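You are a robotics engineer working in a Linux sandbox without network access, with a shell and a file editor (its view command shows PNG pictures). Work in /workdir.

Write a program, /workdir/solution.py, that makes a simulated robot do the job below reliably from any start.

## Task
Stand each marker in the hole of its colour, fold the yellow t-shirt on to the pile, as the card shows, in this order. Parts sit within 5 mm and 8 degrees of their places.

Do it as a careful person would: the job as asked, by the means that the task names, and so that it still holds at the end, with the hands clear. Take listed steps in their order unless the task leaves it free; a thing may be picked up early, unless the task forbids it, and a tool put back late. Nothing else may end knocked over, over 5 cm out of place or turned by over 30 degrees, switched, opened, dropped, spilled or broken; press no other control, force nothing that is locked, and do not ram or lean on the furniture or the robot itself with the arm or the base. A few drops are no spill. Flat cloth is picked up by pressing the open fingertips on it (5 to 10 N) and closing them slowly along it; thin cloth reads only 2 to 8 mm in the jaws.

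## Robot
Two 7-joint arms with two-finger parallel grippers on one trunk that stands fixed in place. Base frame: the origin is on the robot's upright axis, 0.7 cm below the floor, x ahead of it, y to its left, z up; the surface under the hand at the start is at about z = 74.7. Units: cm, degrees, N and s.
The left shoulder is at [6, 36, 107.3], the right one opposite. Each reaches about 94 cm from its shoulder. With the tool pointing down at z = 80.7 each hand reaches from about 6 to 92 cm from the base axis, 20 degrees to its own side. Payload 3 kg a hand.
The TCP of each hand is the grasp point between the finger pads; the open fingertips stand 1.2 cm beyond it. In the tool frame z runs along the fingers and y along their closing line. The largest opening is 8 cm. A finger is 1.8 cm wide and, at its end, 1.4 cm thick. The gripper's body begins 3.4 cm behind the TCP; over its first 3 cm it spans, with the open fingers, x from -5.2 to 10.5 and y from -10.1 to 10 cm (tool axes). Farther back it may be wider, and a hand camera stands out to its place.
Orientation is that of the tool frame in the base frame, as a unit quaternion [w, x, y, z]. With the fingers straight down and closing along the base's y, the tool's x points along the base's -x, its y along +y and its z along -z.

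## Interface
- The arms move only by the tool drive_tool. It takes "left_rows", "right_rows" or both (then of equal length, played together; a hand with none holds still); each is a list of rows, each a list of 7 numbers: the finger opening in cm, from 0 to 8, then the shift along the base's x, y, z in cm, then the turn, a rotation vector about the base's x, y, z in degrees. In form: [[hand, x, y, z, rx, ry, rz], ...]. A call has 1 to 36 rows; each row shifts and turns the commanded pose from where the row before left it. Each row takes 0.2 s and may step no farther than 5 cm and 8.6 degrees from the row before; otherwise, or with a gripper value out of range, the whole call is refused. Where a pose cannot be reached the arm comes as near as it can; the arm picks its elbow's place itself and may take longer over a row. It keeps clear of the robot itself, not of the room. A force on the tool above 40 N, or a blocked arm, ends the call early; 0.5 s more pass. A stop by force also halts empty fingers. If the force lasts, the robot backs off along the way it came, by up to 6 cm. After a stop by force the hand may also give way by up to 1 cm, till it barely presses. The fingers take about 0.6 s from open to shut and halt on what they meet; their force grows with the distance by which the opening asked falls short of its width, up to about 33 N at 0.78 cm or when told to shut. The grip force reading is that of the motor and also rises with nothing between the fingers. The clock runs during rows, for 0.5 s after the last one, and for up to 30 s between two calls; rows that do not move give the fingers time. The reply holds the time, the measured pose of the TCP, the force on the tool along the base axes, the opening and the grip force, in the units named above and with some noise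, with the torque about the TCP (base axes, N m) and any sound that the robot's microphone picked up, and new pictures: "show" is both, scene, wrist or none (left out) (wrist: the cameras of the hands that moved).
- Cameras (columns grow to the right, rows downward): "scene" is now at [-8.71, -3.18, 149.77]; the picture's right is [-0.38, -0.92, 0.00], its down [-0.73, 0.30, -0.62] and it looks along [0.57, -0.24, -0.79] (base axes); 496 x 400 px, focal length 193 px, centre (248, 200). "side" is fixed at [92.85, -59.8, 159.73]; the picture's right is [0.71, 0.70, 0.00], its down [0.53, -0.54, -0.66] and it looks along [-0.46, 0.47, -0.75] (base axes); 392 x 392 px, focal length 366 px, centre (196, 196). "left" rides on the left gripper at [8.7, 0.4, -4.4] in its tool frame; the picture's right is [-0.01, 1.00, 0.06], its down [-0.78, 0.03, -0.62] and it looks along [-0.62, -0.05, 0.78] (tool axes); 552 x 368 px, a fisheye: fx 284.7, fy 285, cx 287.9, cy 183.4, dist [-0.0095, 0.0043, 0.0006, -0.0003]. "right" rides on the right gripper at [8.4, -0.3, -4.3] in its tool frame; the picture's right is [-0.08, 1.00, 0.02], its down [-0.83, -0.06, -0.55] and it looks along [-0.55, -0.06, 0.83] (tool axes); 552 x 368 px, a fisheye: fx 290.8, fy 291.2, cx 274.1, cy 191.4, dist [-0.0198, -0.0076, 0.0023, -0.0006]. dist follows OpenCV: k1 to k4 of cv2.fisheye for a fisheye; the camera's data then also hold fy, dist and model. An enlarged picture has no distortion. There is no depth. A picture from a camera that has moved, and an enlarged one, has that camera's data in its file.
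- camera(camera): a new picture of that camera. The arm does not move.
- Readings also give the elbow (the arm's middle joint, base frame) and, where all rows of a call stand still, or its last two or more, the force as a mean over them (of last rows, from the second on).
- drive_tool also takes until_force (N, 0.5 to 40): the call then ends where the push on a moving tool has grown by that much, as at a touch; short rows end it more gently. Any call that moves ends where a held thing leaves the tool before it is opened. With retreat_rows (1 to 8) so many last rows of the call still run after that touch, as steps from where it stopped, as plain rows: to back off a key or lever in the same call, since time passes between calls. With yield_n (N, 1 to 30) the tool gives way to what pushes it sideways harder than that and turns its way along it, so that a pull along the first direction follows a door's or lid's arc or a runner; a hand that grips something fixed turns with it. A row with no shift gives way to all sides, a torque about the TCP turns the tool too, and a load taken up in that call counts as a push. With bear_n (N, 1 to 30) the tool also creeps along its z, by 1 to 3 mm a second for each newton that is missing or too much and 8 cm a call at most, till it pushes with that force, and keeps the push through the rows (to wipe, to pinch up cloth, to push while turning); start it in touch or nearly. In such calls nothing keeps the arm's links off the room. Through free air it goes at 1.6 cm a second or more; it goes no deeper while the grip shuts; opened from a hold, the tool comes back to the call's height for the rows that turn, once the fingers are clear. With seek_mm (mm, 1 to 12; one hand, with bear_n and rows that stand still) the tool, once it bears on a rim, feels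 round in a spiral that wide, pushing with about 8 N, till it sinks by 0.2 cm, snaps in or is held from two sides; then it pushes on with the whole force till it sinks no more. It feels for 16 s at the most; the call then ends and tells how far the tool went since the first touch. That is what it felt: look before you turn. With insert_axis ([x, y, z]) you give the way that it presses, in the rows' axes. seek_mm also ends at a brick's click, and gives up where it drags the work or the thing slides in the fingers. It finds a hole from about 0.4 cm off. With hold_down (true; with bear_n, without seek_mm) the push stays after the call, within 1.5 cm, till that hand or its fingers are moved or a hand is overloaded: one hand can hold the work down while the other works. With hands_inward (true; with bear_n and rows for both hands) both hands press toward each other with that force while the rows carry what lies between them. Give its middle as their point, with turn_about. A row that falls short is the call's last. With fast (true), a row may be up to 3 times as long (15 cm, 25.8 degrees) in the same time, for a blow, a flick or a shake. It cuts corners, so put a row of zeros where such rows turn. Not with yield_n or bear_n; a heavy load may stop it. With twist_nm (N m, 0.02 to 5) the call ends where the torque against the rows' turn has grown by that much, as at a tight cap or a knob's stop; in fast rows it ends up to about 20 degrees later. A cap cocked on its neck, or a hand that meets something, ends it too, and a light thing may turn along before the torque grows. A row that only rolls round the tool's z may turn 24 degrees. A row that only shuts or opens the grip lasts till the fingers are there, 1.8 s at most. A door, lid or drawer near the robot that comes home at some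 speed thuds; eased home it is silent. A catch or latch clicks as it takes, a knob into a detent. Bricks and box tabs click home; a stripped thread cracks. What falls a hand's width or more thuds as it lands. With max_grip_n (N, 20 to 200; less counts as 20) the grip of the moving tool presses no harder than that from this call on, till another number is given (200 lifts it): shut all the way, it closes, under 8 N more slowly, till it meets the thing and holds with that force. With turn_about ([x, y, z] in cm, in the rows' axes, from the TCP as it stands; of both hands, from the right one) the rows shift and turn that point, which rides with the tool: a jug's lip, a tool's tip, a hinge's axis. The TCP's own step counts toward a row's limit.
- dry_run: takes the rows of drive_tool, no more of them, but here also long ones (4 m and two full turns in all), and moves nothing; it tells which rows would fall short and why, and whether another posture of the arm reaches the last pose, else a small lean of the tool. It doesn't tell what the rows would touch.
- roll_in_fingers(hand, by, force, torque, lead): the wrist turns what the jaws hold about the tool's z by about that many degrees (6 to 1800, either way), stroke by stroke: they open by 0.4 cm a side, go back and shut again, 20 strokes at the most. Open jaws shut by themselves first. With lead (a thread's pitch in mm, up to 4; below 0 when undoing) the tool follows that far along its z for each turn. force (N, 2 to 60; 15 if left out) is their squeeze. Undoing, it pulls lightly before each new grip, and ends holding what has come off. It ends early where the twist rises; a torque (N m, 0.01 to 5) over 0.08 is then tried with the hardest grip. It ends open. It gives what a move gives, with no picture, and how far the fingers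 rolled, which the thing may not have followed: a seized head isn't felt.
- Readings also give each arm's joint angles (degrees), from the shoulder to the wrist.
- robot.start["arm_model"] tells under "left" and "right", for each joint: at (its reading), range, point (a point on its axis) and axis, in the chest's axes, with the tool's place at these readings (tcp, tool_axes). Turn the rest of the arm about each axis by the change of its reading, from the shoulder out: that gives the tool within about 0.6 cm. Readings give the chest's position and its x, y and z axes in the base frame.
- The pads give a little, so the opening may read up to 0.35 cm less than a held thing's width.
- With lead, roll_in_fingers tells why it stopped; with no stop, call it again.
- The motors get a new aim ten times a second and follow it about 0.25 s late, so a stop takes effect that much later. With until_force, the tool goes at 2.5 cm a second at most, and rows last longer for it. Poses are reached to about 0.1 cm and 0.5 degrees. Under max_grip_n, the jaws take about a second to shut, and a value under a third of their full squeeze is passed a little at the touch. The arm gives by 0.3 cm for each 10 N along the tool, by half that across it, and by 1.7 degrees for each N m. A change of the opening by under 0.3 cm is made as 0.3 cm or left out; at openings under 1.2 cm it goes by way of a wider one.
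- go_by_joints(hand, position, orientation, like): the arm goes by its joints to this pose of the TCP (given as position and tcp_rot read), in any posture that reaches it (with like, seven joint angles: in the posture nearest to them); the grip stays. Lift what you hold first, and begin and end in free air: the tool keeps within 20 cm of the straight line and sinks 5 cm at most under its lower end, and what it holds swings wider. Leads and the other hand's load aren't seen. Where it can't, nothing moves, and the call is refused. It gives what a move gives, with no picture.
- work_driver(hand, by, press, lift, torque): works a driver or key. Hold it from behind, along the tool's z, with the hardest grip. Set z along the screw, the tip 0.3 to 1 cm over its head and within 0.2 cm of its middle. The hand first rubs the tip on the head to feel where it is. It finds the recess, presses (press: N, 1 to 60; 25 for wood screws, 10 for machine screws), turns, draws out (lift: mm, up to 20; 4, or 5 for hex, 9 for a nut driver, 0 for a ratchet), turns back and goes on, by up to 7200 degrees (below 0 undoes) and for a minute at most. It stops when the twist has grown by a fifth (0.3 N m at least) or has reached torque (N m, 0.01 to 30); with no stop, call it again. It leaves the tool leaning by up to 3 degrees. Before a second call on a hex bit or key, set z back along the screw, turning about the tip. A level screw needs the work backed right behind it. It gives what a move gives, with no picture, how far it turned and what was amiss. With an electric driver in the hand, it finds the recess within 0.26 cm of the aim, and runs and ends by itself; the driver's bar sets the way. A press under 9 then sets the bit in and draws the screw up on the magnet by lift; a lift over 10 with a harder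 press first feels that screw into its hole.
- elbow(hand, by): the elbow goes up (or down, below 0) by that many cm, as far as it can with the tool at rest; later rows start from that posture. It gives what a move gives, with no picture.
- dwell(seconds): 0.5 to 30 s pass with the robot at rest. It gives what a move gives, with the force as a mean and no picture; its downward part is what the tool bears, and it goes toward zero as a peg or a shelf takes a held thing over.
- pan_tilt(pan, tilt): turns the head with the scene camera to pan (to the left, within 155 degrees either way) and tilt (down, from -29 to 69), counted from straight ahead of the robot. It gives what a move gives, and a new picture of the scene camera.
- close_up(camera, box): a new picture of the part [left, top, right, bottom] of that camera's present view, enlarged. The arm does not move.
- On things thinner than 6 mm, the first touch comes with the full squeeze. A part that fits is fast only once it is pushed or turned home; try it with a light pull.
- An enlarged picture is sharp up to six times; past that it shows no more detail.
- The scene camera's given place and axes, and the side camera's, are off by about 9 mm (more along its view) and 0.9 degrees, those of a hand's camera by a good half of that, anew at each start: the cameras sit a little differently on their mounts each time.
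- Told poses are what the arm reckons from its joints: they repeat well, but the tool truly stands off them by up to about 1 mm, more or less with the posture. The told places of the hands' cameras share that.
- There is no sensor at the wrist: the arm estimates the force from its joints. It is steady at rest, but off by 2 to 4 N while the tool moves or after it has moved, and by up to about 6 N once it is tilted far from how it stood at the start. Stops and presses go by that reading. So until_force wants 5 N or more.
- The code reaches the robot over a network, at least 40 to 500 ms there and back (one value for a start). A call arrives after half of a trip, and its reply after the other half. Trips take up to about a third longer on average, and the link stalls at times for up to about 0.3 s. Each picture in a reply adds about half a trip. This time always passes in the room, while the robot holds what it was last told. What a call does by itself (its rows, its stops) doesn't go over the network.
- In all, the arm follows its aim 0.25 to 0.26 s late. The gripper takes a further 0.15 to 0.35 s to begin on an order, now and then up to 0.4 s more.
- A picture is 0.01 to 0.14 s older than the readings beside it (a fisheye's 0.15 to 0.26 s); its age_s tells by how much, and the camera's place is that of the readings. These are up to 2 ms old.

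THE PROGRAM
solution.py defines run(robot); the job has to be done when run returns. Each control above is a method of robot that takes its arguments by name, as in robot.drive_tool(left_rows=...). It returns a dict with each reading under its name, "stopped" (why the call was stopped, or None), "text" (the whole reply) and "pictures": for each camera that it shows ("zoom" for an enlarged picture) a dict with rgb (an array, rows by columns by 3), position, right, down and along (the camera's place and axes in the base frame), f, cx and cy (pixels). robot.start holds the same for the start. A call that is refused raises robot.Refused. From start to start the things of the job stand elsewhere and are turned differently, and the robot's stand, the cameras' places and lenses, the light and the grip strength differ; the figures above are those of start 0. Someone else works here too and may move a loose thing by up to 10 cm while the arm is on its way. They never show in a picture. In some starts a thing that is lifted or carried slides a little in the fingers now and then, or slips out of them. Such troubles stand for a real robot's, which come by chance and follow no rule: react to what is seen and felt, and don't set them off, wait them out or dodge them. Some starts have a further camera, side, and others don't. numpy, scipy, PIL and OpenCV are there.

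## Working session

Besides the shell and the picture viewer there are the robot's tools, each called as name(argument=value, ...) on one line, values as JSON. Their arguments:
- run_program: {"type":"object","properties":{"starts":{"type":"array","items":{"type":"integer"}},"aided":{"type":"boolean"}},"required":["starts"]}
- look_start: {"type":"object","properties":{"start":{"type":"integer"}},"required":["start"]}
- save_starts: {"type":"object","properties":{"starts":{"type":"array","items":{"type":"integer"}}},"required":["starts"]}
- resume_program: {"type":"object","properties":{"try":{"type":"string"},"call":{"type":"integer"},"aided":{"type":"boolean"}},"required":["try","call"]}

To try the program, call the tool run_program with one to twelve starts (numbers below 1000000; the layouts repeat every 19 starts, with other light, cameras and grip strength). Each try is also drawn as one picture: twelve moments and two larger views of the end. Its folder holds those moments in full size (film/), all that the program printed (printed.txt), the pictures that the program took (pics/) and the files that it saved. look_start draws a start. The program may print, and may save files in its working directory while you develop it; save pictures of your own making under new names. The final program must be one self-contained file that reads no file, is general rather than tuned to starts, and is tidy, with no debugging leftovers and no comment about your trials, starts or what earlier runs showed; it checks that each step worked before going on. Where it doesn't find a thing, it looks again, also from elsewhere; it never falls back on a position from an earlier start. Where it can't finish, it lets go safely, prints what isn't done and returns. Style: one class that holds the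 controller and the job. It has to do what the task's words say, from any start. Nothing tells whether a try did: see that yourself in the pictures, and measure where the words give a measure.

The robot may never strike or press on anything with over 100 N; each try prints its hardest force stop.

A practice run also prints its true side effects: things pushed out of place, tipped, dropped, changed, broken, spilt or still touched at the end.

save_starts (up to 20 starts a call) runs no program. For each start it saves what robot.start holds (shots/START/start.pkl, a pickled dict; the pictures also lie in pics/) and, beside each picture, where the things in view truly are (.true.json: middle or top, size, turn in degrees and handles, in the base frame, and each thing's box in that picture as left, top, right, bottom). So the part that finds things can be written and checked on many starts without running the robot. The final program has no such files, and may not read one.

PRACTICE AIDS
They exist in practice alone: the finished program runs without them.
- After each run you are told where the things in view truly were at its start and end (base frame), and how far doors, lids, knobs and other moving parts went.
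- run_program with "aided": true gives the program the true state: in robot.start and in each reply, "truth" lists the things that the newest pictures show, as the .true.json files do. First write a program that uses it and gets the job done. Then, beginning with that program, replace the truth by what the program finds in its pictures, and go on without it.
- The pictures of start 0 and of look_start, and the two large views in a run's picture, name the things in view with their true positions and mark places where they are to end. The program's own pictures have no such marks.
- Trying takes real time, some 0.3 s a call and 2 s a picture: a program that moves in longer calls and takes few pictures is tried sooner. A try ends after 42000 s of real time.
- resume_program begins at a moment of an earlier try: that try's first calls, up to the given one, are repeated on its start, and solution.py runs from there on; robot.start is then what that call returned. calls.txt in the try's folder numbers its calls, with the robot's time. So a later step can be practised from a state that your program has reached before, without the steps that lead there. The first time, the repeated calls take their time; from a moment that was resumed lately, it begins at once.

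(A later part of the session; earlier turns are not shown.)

```bash
cd /workdir; ls runs | tail -20; for s in 100 101 105 108 62 63; do echo == $s; grep -E "^DRAW|^SLID|slide_board" runs/040_start$s/log.txt | cut -c1-260; done; wc -l src/*.py; cat mk.sh; cat dev/full.py
```

```text
034_start111
034_start112
034_start113
034_start115
034_start116
039_start100
039_start101
039_start102
039_start105
039_start108
039_start111
039_start112
039_start113
039_start115
040_start100
040_start101
040_start105
040_start108
040_start62
040_start63
== 100
DRAW (array([49.9 , 28.98]), 33.69009780883789) [48.51 54.49] 33.69009780883789 {'name': 'shirt board', 'centre': [48.4, 54.6, 73.5], 'size': [22.6, 26.0, 0.6], 'yaw': -58.0, 'tilt': 0, 'foot_top_z': [73.3, 73.8]}
#41 t=88.7 real=208 drive_tool travel<come_to<slide_board l[61.44, 63.0, 74.86] F[-3.1, -1.0, 1.6] gap8.01 q[-29, 62, 2, 68, 2, 86, 6] 
#42 t=93.5 real=219 drive_tool slide_board<slide_board<slide_pile l[49.82, 55.27, 74.91] F[-2.3, -0.4, -0.1] gap8.01 q[-30, 40, 4, 110, 2, 65, 6] 
#43 t=95.5 real=223 drive_tool slide_board<slide_board<slide_pile l[51.06, 56.11, 81.95] F[-2.3, 0.3, -0.9] gap8.01 q[-30, 33, 4, 109, 3, 73, 6] 
DRAW (array([49.9 , 28.98]), 33.69009780883789) [37.93 46.96] 35.69009780883789 {'name': 'shirt board', 'centre': [37.8, 47.2, 73.5], 'size': [22.6, 26.0, 0.6], 'yaw': -56.0, 'tilt': 0, 'foot_top_z': [73.3, 73.8]}
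#46 t=104.4 real=230 drive_tool travel<come_to<slide_board l[30.14, 58.77, 74.84] F[-0.1, 1.3, 2.5] gap8.01 q[-3, 25, -37, 153, 78, 36, -170] 
#47 t=111.2 real=240 drive_tool slide_board<slide_board<slide_pile l[42.61, 39.89, 74.81] F[1.2, 1.6, -0.8] gap8.01 q[15, 23, -17, 150, 97, 23, -152] 
#48 t=113.3 real=242 drive_tool slide_board<slide_board<slide_pile l[41.75, 41.15, 81.82] F[-1.1, 1.8, -0.8] gap8.01 q[16, 6, -21, 159, 74, 21, -132] 
SLID True (array([49.9 , 28.98]), 33.69009780883789) [49.75 28.87] 35.69009780883789 {'name': 'shirt board', 'centre': [49.6, 29.1, 73.5], 'size': [22.6, 26.0, 0.6], 'yaw': -57.0, 'tilt': 0, 'foot_top_z': [73.3, 73.8]}
DRAW (array([48.51, 54.49]), 33.69009780883789) [49.72 29.01] 34.50851821899414 {'name': 'shirt board', 'centre': [49.6, 29.1, 73.5], 'size': [22.6, 26.0, 0.6], 'yaw': -57.0, 'tilt': 0, 'foot_top_z': [73.3, 73.8]}
#55 t=128.7 real=255 drive_tool travel<come_to<slide_board l[57.19, 17.6, 74.93] F[-0.5, -1.5, -0.6] gap8.01 q[12, 48, 15, 98, -30, 72, -12] 
#56 t=132.9 real=264 drive_tool slide_board<slide_board<slide_pile l[50.97, 26.71, 74.94] F[-1.1, 0.3, -1.1] gap8.01 q[4, 37, 14, 120, -35, 61, -11] 
#57 t=135.0 real=269 drive_tool slide_board<slide_board<slide_pile l[51.85, 25.46, 81.89] F[-0.2, -1.2, 0.5] gap8.01 q[4, 29, 17, 120, -31, 68, -15] 
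DRAW (array([48.51, 54.49]), 33.69009780883789) [44.16 37.39] 33.69009780883789 {'name': 'shirt board', 'centre': [44.0, 37.4, 73.5], 'size': [22.6, 26.0, 0.6], 'yaw': -57.0, 'tilt': 0, 'foot_top_z': [73.3, 73.8]}
#60 t=146.4 real=281 drive_tool travel<come_to<slide_board l[47.81, 52.48, 75.97] F[-1.5, 0.8, 1.1] gap0.0 q[-11, 29, -10, 130, 14, 42, -179] 
#61 t=149.1 real=289 drive_tool slide_board<slide_board<slide_pile l[47.9, 52.45, 75.3] F[-2.0, -0.6, 1.3] gap0.0 q[-12, 30, -10, 130, 14, 41, -180] STOP stopped in row 9 (left hand): the force on the tool changed by as much as was asked; the commanded pose no
#62 t=154.8 real=304 drive_tool slide_board<slide_board<slide_pile l[52.24, 69.21, 75.28] F[-1.2, -7.3, 16.8] gap0.0 q[-24, 43, -12, 104, 10, 54, -188] 
#63 t=156.8 real=309 drive_tool slide_board<slide_board<slide_pile l[53.24, 70.3, 81.43] F[-2.0, 0.5, -1.5] gap0.0 q[-25, 38, -12, 102, 8, 61, -187] 
SLID True (array([48.51, 54.49]), 33.69009780883789) [48.43 54.01] 35.69009780883789 {'name': 'shirt board', 'centre': [48.4, 54.0, 73.5], 'size': [22.6, 26.0, 0.6], 'yaw': -56.0, 'tilt': 0, 'foot_top_z': [73.3, 73.8]}
== 101
DRAW (array([52.77, 31.45]), 17.818912506103516) [65.62 50.29] 17.818912506103516 {'name': 'shirt board', 'centre': [65.4, 50.4, 74.6], 'size': [21.8, 26.1, 0.6], 'yaw': -74.0, 'tilt': 0, 'foot_top_z': [74.3, 75.0]}
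#41 t=88.2 real=349 drive_tool travel<come_to<slide_board l[80.25, 54.74, 75.72] F[1.3, 0.4, -0.3] gap8.0 q[-32, 75, 35, 52, -37, 66, -164] 
#42 t=94.0 real=371 drive_tool slide_board<slide_board<slide_pile l[62.16, 48.88, 75.65] F[2.2, 0.1, -0.2] gap8.0 q[-53, 48, 40, 113, -47, 41, -146] 
#43 t=95.8 real=374 drive_tool slide_board<slide_board<slide_pile l[63.56, 49.38, 82.67] F[1.7, -0.2, -0.8] gap8.0 q[-57, 42, 46, 113, -40, 48, -150] 
DRAW (array([52.77, 31.45]), 17.818912506103516) [47.92 44.57] 19.818912506103516 {'name': 'shirt board', 'centre': [47.7, 44.8, 74.6], 'size': [21.8, 26.1, 0.6], 'yaw': -72.0, 'tilt': 0, 'foot_top_z': [74.3, 75.0]}
#46 t=108.1 real=383 drive_tool travel<come_to<slide_board l[43.76, 57.34, 75.96] F[-0.4, 1.1, -0.5] gap8.0 q[-65, 30, 25, 136, 35, 37, 34] 
#47 t=112.9 real=395 drive_tool slide_board<slide_board<slide_pile l[48.35, 43.02, 75.97] F[-0.2, 0.9, -0.9] gap8.0 q[-58, 32, 38, 143, 49, 23, 37] 
#48 t=114.7 real=397 drive_tool slide_board<slide_board<slide_pile l[47.85, 44.43, 82.96] F[-0.2, 1.1, -1.8] gap8.0 q[-61, 16, 40, 146, 49, 34, 42] 
SLID True (array([52.77, 31.45]), 17.818912506103516) [53.99 30.83] 27.818912506103516 {'name': 'shirt board', 'centre': [53.7, 30.9, 74.6], 'size': [21.8, 26.1, 0.6], 'yaw': -64.0, 'tilt': 0, 'foot_top_z': [74.3, 75.0]}
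DRAW (array([65.62, 50.29]), 17.818912506103516) [54.11 30.72] 27.758546829223633 {'name': 'shirt board', 'centre': [53.7, 30.9, 74.6], 'size': [21.8, 26.1, 0.6], 'yaw': -64.0, 'tilt': 0, 'foot_top_z': [74.3, 75.0]}
#55 t=131.3 real=413 drive_tool travel<come_to<slide_board l[61.83, 43.24, 76.94] F[1.9, -0.8, 1.6] gap0.0 q[-60, 57, 55, 111, -56, 57, -137] 
#56 t=133.7 real=420 drive_tool slide_board<slide_board<slide_pile l[61.84, 43.32, 76.33] F[1.9, -0.4, 0.4] gap0.0 q[-60, 58, 54, 111, -56, 56, -137] STOP stopped in row 9 (left hand): the force on the tool changed by as much as was asked; the commanded pose n
#57 t=140.3 real=436 drive_tool slide_board<slide_board<slide_pile l[73.55, 62.24, 76.26] F[-4.6, -6.3, 15.5] gap0.0 q[-48, 74, 47, 62, -49, 73, -165] 
#58 t=142.1 real=441 drive_tool slide_board<slide_board<slide_pile l[74.8, 62.93, 82.29] F[2.0, -0.7, -0.2] gap0.0 q[-46, 71, 48, 57, -46, 80, -167] 
DRAW (array([65.62, 50.29]), 17.818912506103516) [66.98 48.75] 33.818912506103516 {'name': 'shirt board', 'centre': [66.7, 48.7, 74.6], 'size': [21.8, 26.1, 0.6], 'yaw': -57.0, 'tilt': 0, 'foot_top_z': [74.3, 75.0]}
#61 t=153.9 real=451 drive_tool travel<come_to<slide_board l[71.07, 36.52, 76.21] F[2.7, -1.7, 3.8] gap8.0 q[-16, 59, 32, 82, -62, 78, -33] 
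#62 t=156.3 real=457 drive_tool slide_board<slide_board<slide_pile l[70.18, 39.25, 76.05] F[2.2, -1.6, 0.1] gap8.0 q[-18, 57, 31, 86, -62, 75, -33] 
#63 t=158.1 real=460 drive_tool slide_board<slide_board<slide_pile l[70.62, 37.8, 83.04] F[2.0, -1.0, 0.3] gap8.0 q[-19, 51, 34, 88, -59, 80, -35] 
DRAW (array([65.62, 50.29]), 17.818912506103516) [67.71 51.7 ] 25.818912506103516 {'name': 'shirt board', 'centre': [67.5, 51.9, 74.6], 'size': [21.8, 26.1, 0.6], 'yaw': -66.0, 'tilt': 0, 'foot_top_z': [74.3, 75.0]}
#66 t=168.9 real=468 drive_tool travel<come_to<slide_board l[82.18, 56.48, 78.23] F[0.8, 0.2, -0.4] gap8.0 q[-25, 86, 43, 25, -44, 79, -170] 
#67 t=169.9 real=469 drive_tool travel<come_to<slide_board l[82.11, 56.41, 77.07] F[0.6, -0.9, -0.5] gap8.0 q[-25, 87, 42, 26, -43, 78, -170] 
#68 t=172.1 real=475 drive_tool slide_board<slide_board<slide_pile l[79.04, 55.34, 76.25] F[-1.9, -1.7, 6.6] gap8.0 q[-39, 75, 44, 58, -47, 67, -160] 
#69 t=173.9 real=479 drive_tool slide_board<slide_board<slide_pile l[80.56, 55.81, 82.8] F[0.6, -1.2, -0.4] gap8.0 q[-36, 72, 45, 52, -44, 74, -163] 
DRAW (array([65.62, 50.29]), 17.818912506103516) [66.94 52.03] 21.818912506103516 {'name': 'shirt board', 'centre': [66.7, 52.3, 74.6], 'size': [21.8, 26.1, 0.6], 'yaw': -69.0, 'tilt': 0, 'foot_top_z': [74.3, 75.0]}
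#72 t=187.2 real=488 drive_tool travel<come_to<slide_board l[81.55, 56.58, 75.78] F[1.2, -0.4, 0.0] gap8.0 q[-28, 84, 40, 33, -42, 74, -169] 
#73 t=189.4 real=494 drive_tool slide_board<slide_board<slide_pile l[78.87, 55.82, 75.77] F[1.8, -0.4, -0.9] gap8.0 q[-39, 76, 44, 58, -48, 67, -160] 
#74 t=191.2 real=495 drive_tool slide_board<slide_board<slide_pile l[80.4, 56.18, 82.8] F[1.8, -0.6, -1.2] gap8.0 q[-37, 72, 45, 52, -45, 74, -163] 
SLID True (array([65.62, 50.29]), 17.818912506103516) [64.72 51.7 ] 19.818912506103516 {'name': 'shirt board', 'centre': [64.4, 51.9, 74.6], 'size': [21.8, 26.1, 0.6], 'yaw': -72.0, 'tilt': 0, 'foot_top_z': [74.3, 75.0]}
== 105
DRAW (array([46.61, 24.44]), 32.005340576171875) [56.79 30.8 ] 32.005340576171875 {'name': 'shirt board', 'centre': [56.7, 31.0, 73.7], 'size': [20.2, 28.0, 0.6], 'yaw': -59.0, 'tilt': 0, 'foot_top_z': [73.4, 74.0]}
#40 t=86.4 real=276 drive_tool travel<come_to<slide_board l[70.54, 39.41, 74.99] F[-1.3, -1.9, 0.0] gap8.01 q[-28, 58, 29, 83, -18, 63, -144] 
#41 t=90.9 real=287 drive_tool slide_board<slide_board<slide_pile l[59.49, 32.56, 74.95] F[0.4, -0.3, 0.0] gap8.01 q[-32, 44, 32, 114, -18, 47, -137] 
#42 t=92.9 real=288 drive_tool slide_board<slide_board<slide_pile l[60.76, 33.36, 81.95] F[1.0, -0.7, -0.2] gap8.01 q[-35, 37, 36, 113, -14, 54, -139] 
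SLID True (array([46.61, 24.44]), 32.005340576171875) [46.1  24.12] 32.005340576171875 {'name': 'shirt board', 'centre': [46.2, 24.3, 73.7], 'size': [20.2, 28.0, 0.6], 'yaw': -59.0, 'tilt': 0, 'foot_top_z': [73.4, 74.0]}
DRAW (array([56.79, 30.8 ]), 32.005340576171875) [46.17 24.02] 32.471126556396484 {'name': 'shirt board', 'centre': [46.2, 24.3, 73.7], 'size': [20.2, 28.0, 0.6], 'yaw': -59.0, 'tilt': 0, 'foot_top_z': [73.4, 74.0]}
#49 t=111.4 real=306 drive_tool travel<come_to<slide_board l[51.92, 38.2, 76.17] F[1.1, -1.2, 0.9] gap0.0 q[-25, 30, 19, 130, -2, 40, -153] 
#50 t=114.0 real=312 drive_tool slide_board<slide_board<slide_pile l[51.89, 38.16, 75.48] F[-0.2, -0.9, 0.4] gap0.0 q[-25, 31, 19, 130, -2, 39, -153] STOP stopped in row 9 (left hand): the force on the tool changed by as much as was asked; the commanded pose n
#51 t=119.2 real=333 drive_tool slide_board<slide_board<slide_pile l[57.94, 52.42, 75.47] F[1.9, -2.2, 18.3] gap0.0 q[-32, 40, 14, 111, -7, 50, -163] 
#52 t=121.1 real=337 drive_tool slide_board<slide_board<slide_pile l[58.83, 53.2, 81.56] F[0.0, 0.0, -0.7] gap0.0 q[-34, 34, 15, 109, -5, 57, -164] 
DRAW (array([56.79, 30.8 ]), 32.005340576171875) [51.38 37.41] 32.005340576171875 {'name': 'shirt board', 'centre': [51.4, 37.5, 73.7], 'size': [20.2, 28.0, 0.6], 'yaw': -59.0, 'tilt': 0, 'foot_top_z': [73.4, 74.0]}
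#55 t=134.7 real=349 drive_tool travel<come_to<slide_board l[56.86, 51.57, 75.49] F[-0.1, -0.8, 4.4] gap0.0 q[-30, 39, 12, 113, -4, 50, -164] 
#56 t=136.2 real=354 drive_tool slide_board<slide_board<slide_pile l[56.92, 51.58, 75.5] F[0.3, 0.4, 0.3] gap0.0 q[-30, 39, 12, 112, -4, 50, -164] STOP stopped in row 4 (left hand): the force on the tool changed by as much as was asked; the commanded pose now 
#57 t=138.1 real=362 drive_tool slide_board<slide_board<slide_pile l[57.58, 52.75, 75.45] F[-3.7, -3.1, 19.7] gap0.0 q[-31, 40, 12, 111, -4, 50, -165] 
#58 t=140.0 real=368 drive_tool slide_board<slide_board<slide_pile l[58.58, 53.44, 81.65] F[-0.1, -0.4, 0.2] gap0.0 q[-32, 34, 13, 110, -4, 57, -165] 
DRAW (array([56.79, 30.8 ]), 32.005340576171875) [51.86 38.55] 32.005340576171875 {'name': 'shirt board', 'centre': [51.9, 38.6, 73.7], 'size': [20.2, 28.0, 0.6], 'yaw': -60.0, 'tilt': 0, 'foot_top_z': [73.4, 74.0]}
#61 t=151.4 real=378 drive_tool travel<come_to<slide_board l[44.68, 49.26, 74.83] F[-0.4, -3.1, 2.3] gap7.96 q[-16, 24, -2, 144, 73, 21, -146] STOP stopped in row 19 (left hand): the force on the tool passed its limit at 47 N (the readings are from after the s
#62 t=155.3 real=390 drive_tool slide_board<slide_board<slide_pile l[50.47, 40.88, 75.09] F[-1.5, -0.4, 0.2] gap7.96 q[-8, 26, 4, 140, 74, 17, -135] 
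#63 t=157.3 real=394 drive_tool slide_board<slide_board<slide_pile l[49.6, 42.17, 82.07] F[-0.3, -0.7, 0.0] gap7.96 q[-6, 13, -2, 147, 59, 22, -121] 
SLID True (array([56.79, 30.8 ]), 32.005340576171875) [57.11 31.24] 34.005340576171875 {'name': 'shirt board', 'centre': [57.0, 31.7, 73.7], 'size': [20.2, 28.0, 0.6], 'yaw': -58.0, 'tilt': 0, 'foot_top_z': [73.4, 74.0]}
== 108
DRAW (array([44.47, 34.99]), 26.56505012512207) [51.63 38.57] 26.56505012512207 {'name': 'shirt board', 'centre': [51.5, 38.7, 73.6], 'size': [20.9, 27.8, 0.6], 'yaw': -64.0, 'tilt': 0, 'foot_top_z': [73.3, 73.9]}
#39 t=89.2 real=387 drive_tool travel<come_to<slide_board l[66.12, 45.77, 75.04] F[-0.2, -1.5, -0.6] gap8.01 q[-17, 60, 7, 72, 3, 84, 14] 
#40 t=93.0 real=395 drive_tool slide_board<slide_board<slide_pile l[57.98, 41.73, 75.0] F[-0.5, -0.2, -1.0] gap8.01 q[-17, 46, 8, 100, 5, 70, 14] 
#41 t=95.0 real=396 drive_tool slide_board<slide_board<slide_pile l[59.29, 42.44, 81.99] F[0.2, -1.6, -1.9] gap8.01 q[-18, 39, 8, 99, 5, 77, 15] 
SLID True (array([44.47, 34.99]), 26.56505012512207) [44.39 34.72] 28.56505012512207 {'name': 'shirt board', 'centre': [44.3, 34.8, 73.6], 'size': [20.9, 27.8, 0.6], 'yaw': -63.0, 'tilt': 0, 'foot_top_z': [73.3, 73.9]}
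DRAW (array([51.63, 38.57]), 26.56505012512207) [44.48 34.65] 27.82412338256836 {'name': 'shirt board', 'centre': [44.3, 34.8, 73.6], 'size': [20.9, 27.8, 0.6], 'yaw': -63.0, 'tilt': 0, 'foot_top_z': [73.3, 73.9]}
#48 t=111.4 real=411 drive_tool travel<come_to<slide_board l[51.2, 48.5, 76.09] F[0.4, -0.6, -0.3] gap0.0 q[-17, 30, 0, 127, 4, 43, -173] 
#49 t=114.3 real=414 drive_tool slide_board<slide_board<slide_pile l[51.17, 48.51, 75.38] F[-0.1, -0.4, -1.7] gap0.0 q[-17, 31, 1, 127, 4, 42, -173] STOP stopped in row 10 (left hand): the force on the tool changed by as much as was asked; the commanded pose n
#50 t=118.3 real=423 drive_tool slide_board<slide_board<slide_pile l[55.88, 57.38, 75.36] F[-2.1, -5.3, 21.7] gap0.0 q[-23, 39, -1, 110, 2, 50, -179] 
#51 t=120.3 real=426 drive_tool slide_board<slide_board<slide_pile l[56.85, 58.04, 81.35] F[0.4, 0.3, -1.4] gap0.0 q[-23, 33, -1, 109, 2, 57, -178] 
DRAW (array([51.63, 38.57]), 26.56505012512207) [49.22 43.43] 28.56505012512207 {'name': 'shirt board', 'centre': [49.1, 43.6, 73.6], 'size': [20.9, 27.8, 0.6], 'yaw': -63.0, 'tilt': 0, 'foot_top_z': [73.3, 73.9]}
#54 t=133.2 real=436 drive_tool travel<come_to<slide_board l[43.33, 55.17, 75.12] F[-0.7, -0.6, 0.7] gap8.01 q[-24, 27, -11, 138, 68, 45, 20] 
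#55 t=136.4 real=444 drive_tool slide_board<slide_board<slide_pile l[46.27, 49.46, 75.06] F[-0.9, 0.4, 1.1] gap8.01 q[-20, 27, -6, 140, 74, 40, 22] 
#56 t=138.4 real=447 drive_tool slide_board<slide_board<slide_pile l[45.57, 50.77, 82.16] F[0.1, 0.9, 0.0] gap8.01 q[-19, 14, -10, 144, 63, 44, 32] 
SLID True (array([51.63, 38.57]), 26.56505012512207) [51.3  38.43] 26.56505012512207 {'name': 'shirt board', 'centre': [51.1, 38.6, 73.6], 'size': [20.9, 27.8, 0.6], 'yaw': -64.0, 'tilt': 0, 'foot_top_z': [73.3, 73.9]}
== 62
DRAW (array([49.95, 28.82]), 33.6900634765625) [48.56 54.34] 33.6900634765625 {'name': 'shirt board', 'centre': [48.4, 54.6, 73.5], 'size': [22.6, 26.0, 0.6], 'yaw': -58.0, 'tilt': 0, 'foot_top_z': [73.3, 73.8]}
#41 t=84.2 real=296 drive_tool travel<come_to<slide_board l[61.33, 62.92, 74.96] F[-1.6, 0.7, 0.2] gap8.0 q[-31, 62, 5, 68, -1, 86, 7] 
#42 t=88.9 real=306 drive_tool slide_board<slide_board<slide_pile l[49.77, 55.15, 75.01] F[-1.8, 0.1, -0.4] gap8.0 q[-31, 40, 6, 111, 1, 65, 8] 
#43 t=90.9 real=310 drive_tool slide_board<slide_board<slide_pile l[51.0, 56.02, 82.01] F[-3.7, 0.4, -0.7] gap8.0 q[-31, 33, 6, 109, 2, 73, 8] 
DRAW (array([49.95, 28.82]), 33.6900634765625) [37.98 46.8 ] 35.6900634765625 {'name': 'shirt board', 'centre': [37.7, 47.1, 73.5], 'size': [22.6, 26.0, 0.6], 'yaw': -57.0, 'tilt': 0, 'foot_top_z': [73.3, 73.8]}
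#46 t=99.5 real=317 drive_tool travel<come_to<slide_board l[30.23, 58.54, 74.95] F[0.8, 0.8, -0.1] gap8.0 q[-5, 24, -35, 153, 78, 34, -169] 
#47 t=106.2 real=328 drive_tool slide_board<slide_board<slide_pile l[42.64, 39.61, 74.91] F[0.2, -0.4, -0.2] gap8.0 q[13, 22, -15, 150, 97, 22, -152] 
#48 t=108.2 real=331 drive_tool slide_board<slide_board<slide_pile l[41.79, 40.92, 81.9] F[-1.4, -0.6, -0.3] gap8.0 q[14, 5, -18, 159, 74, 20, -132] 
SLID True (array([49.95, 28.82]), 33.6900634765625) [49.84 28.99] 35.6900634765625 {'name': 'shirt board', 'centre': [49.7, 29.2, 73.5], 'size': [22.6, 26.0, 0.6], 'yaw': -56.0, 'tilt': 0, 'foot_top_z': [73.3, 73.8]}
DRAW (array([48.56, 54.34]), 33.6900634765625) [49.84 28.9 ] 36.0273551940918 {'name': 'shirt board', 'centre': [49.7, 29.2, 73.5], 'size': [22.6, 26.0, 0.6], 'yaw': -56.0, 'tilt': 0, 'foot_top_z': [73.3, 73.8]}
#55 t=122.7 real=344 drive_tool travel<come_to<slide_board l[57.13, 17.62, 75.05] F[0.2, 1.4, -1.4] gap8.0 q[9, 48, 18, 98, -33, 73, -10] 
#56 t=127.2 real=352 drive_tool slide_board<slide_board<slide_pile l[51.03, 26.95, 75.02] F[-0.8, 3.2, -1.5] gap8.0 q[1, 37, 17, 120, -37, 62, -10] 
#57 t=129.1 real=356 drive_tool slide_board<slide_board<slide_pile l[51.92, 25.67, 82.0] F[-0.9, 0.7, -2.4] gap8.0 q[1, 29, 20, 120, -32, 68, -14] 
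DRAW (array([48.56, 54.34]), 33.6900634765625) [44.36 37.44] 35.6900634765625 {'name': 'shirt board', 'centre': [44.1, 37.7, 73.5], 'size': [22.6, 26.0, 0.6], 'yaw': -57.0, 'tilt': 0, 'foot_top_z': [73.3, 73.8]}
#60 t=140.4 real=366 drive_tool travel<come_to<slide_board l[48.17, 52.25, 76.01] F[-0.2, 1.4, 1.6] gap0.0 q[-14, 28, -8, 130, 12, 42, -178] 
#61 t=143.1 real=371 drive_tool slide_board<slide_board<slide_pile l[48.22, 52.28, 75.33] F[-0.5, 0.9, 1.2] gap0.0 q[-14, 30, -7, 130, 12, 41, -178] STOP stopped in row 10 (left hand): the force on the tool changed by as much as was asked; the commanded pose n
#62 t=148.6 real=387 drive_tool slide_board<slide_board<slide_pile l[52.32, 68.7, 75.33] F[-3.6, -9.9, 20.4] gap0.0 q[-26, 43, -10, 104, 8, 54, -186] 
#63 t=150.5 real=391 drive_tool slide_board<slide_board<slide_pile l[53.35, 69.75, 81.38] F[-1.1, 2.4, -3.1] gap0.0 q[-27, 37, -10, 102, 6, 61, -186] 
SLID True (array([48.56, 54.34]), 33.6900634765625) [48.54 53.48] 35.6900634765625 {'name': 'shirt board', 'centre': [48.3, 53.7, 73.5], 'size': [22.6, 26.0, 0.6], 'yaw': -56.0, 'tilt': 0, 'foot_top_z': [73.3, 73.8]}
== 63
DRAW (array([53.3, 30.5]), 18.43497657775879) [65.64 50.42] 18.43497657775879 {'name': 'shirt board', 'centre': [65.4, 50.4, 74.6], 'size': [21.8, 26.1, 0.6], 'yaw': -74.0, 'tilt': 0, 'foot_top_z': [74.3, 75.0]}
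#40 t=79.2 real=302 drive_tool travel<come_to<slide_board l[79.7, 55.22, 75.78] F[0.1, 1.7, -1.0] gap8.01 q[-33, 74, 35, 53, -38, 66, -163] 
#41 t=85.0 real=329 drive_tool slide_board<slide_board<slide_pile l[61.8, 49.34, 75.85] F[-1.2, 0.0, -1.4] gap8.01 q[-54, 48, 40, 113, -46, 42, -146] 
#42 t=86.7 real=331 drive_tool slide_board<slide_board<slide_pile l[63.18, 49.76, 82.81] F[0.4, 1.0, 0.2] gap8.01 q[-58, 41, 46, 113, -40, 48, -150] 
DRAW (array([53.3, 30.5]), 18.43497657775879) [48.08 44.32] 22.43497657775879 {'name': 'shirt board', 'centre': [47.6, 44.2, 74.6], 'size': [21.8, 26.1, 0.6], 'yaw': -71.0, 'tilt': 0, 'foot_top_z': [74.3, 75.0]}
#45 t=98.3 real=339 drive_tool travel<come_to<slide_board l[43.1, 57.51, 76.06] F[1.2, 0.7, -1.5] gap8.01 q[-55, 25, 20, 143, 29, 23, -135] 
#46 t=103.2 real=350 drive_tool slide_board<slide_board<slide_pile l[48.11, 42.51, 76.1] F[1.3, 0.7, -1.5] gap8.01 q[-44, 26, 31, 147, 37, 12, -123] 
#47 t=105.0 real=352 drive_tool slide_board<slide_board<slide_pile l[47.62, 43.87, 83.09] F[0.5, 1.1, -0.9] gap8.01 q[-47, 11, 33, 150, 37, 24, -121] 
SLID True (array([53.3, 30.5]), 18.43497657775879) [52.33 30.75] 20.43497657775879 {'name': 'shirt board', 'centre': [52.0, 30.8, 74.6], 'size': [21.8, 26.1, 0.6], 'yaw': -71.0, 'tilt': 0, 'foot_top_z': [74.3, 75.0]}
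DRAW (array([65.64, 50.42]), 18.43497657775879) [52.23 30.81] 19.65377426147461 {'name': 'shirt board', 'centre': [52.0, 30.8, 74.6], 'size': [21.8, 26.1, 0.6], 'yaw': -71.0, 'tilt': 0, 'foot_top_z': [74.3, 75.0]}
#54 t=120.5 real=366 drive_tool travel<come_to<slide_board l[59.58, 43.77, 77.02] F[-0.1, 0.7, -0.3] gap0.0 q[-57, 48, 48, 116, -46, 50, -141] 
#55 t=123.2 real=370 drive_tool slide_board<slide_board<slide_pile l[59.57, 43.8, 76.33] F[0.3, -0.6, -0.3] gap0.0 q[-56, 49, 47, 116, -47, 49, -141] STOP stopped in row 11 (left hand): the force on the tool changed by as much as was asked; the commanded pose 
#56 t=130.1 real=382 drive_tool slide_board<slide_board<slide_pile l[73.05, 64.81, 76.27] F[-3.4, -5.1, 15.3] gap0.0 q[-46, 71, 39, 61, -41, 70, -169] 
#57 t=131.9 real=386 drive_tool slide_board<slide_board<slide_pile l[74.3, 65.41, 82.4] F[-0.5, 0.0, -0.6] gap0.0 q[-44, 68, 40, 56, -39, 77, -170] 
SLID True (array([65.64, 50.42]), 18.43497657775879) [65.63 51.88] 20.43497657775879 {'name': 'shirt board', 'centre': [65.5, 51.8, 74.6], 'size': [21.8, 26.1, 0.6], 'yaw': -71.0, 'tilt': 0, 'foot_top_z': [74.3, 75.0]}
   145 src/dbg.py
   277 src/p0.py
   251 src/p1.py
   297 src/p2.py
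   288 src/p3.py
   497 src/p4.py
   337 src/p5.py
  2092 total
#!/bin/bash
cd /workdir; cat src/p0.py src/p1.py src/p2.py src/p3.py src/p4.py src/p5.py > dev/lib.py; cat dev/lib.py src/dbg.py > solution.py; cat >> solution.py; python3 -m py_compile solution.py
def run(robot):
    V.cap = 5200
    j = Dbg(Spy(robot)); guarded(j, j.run)
```

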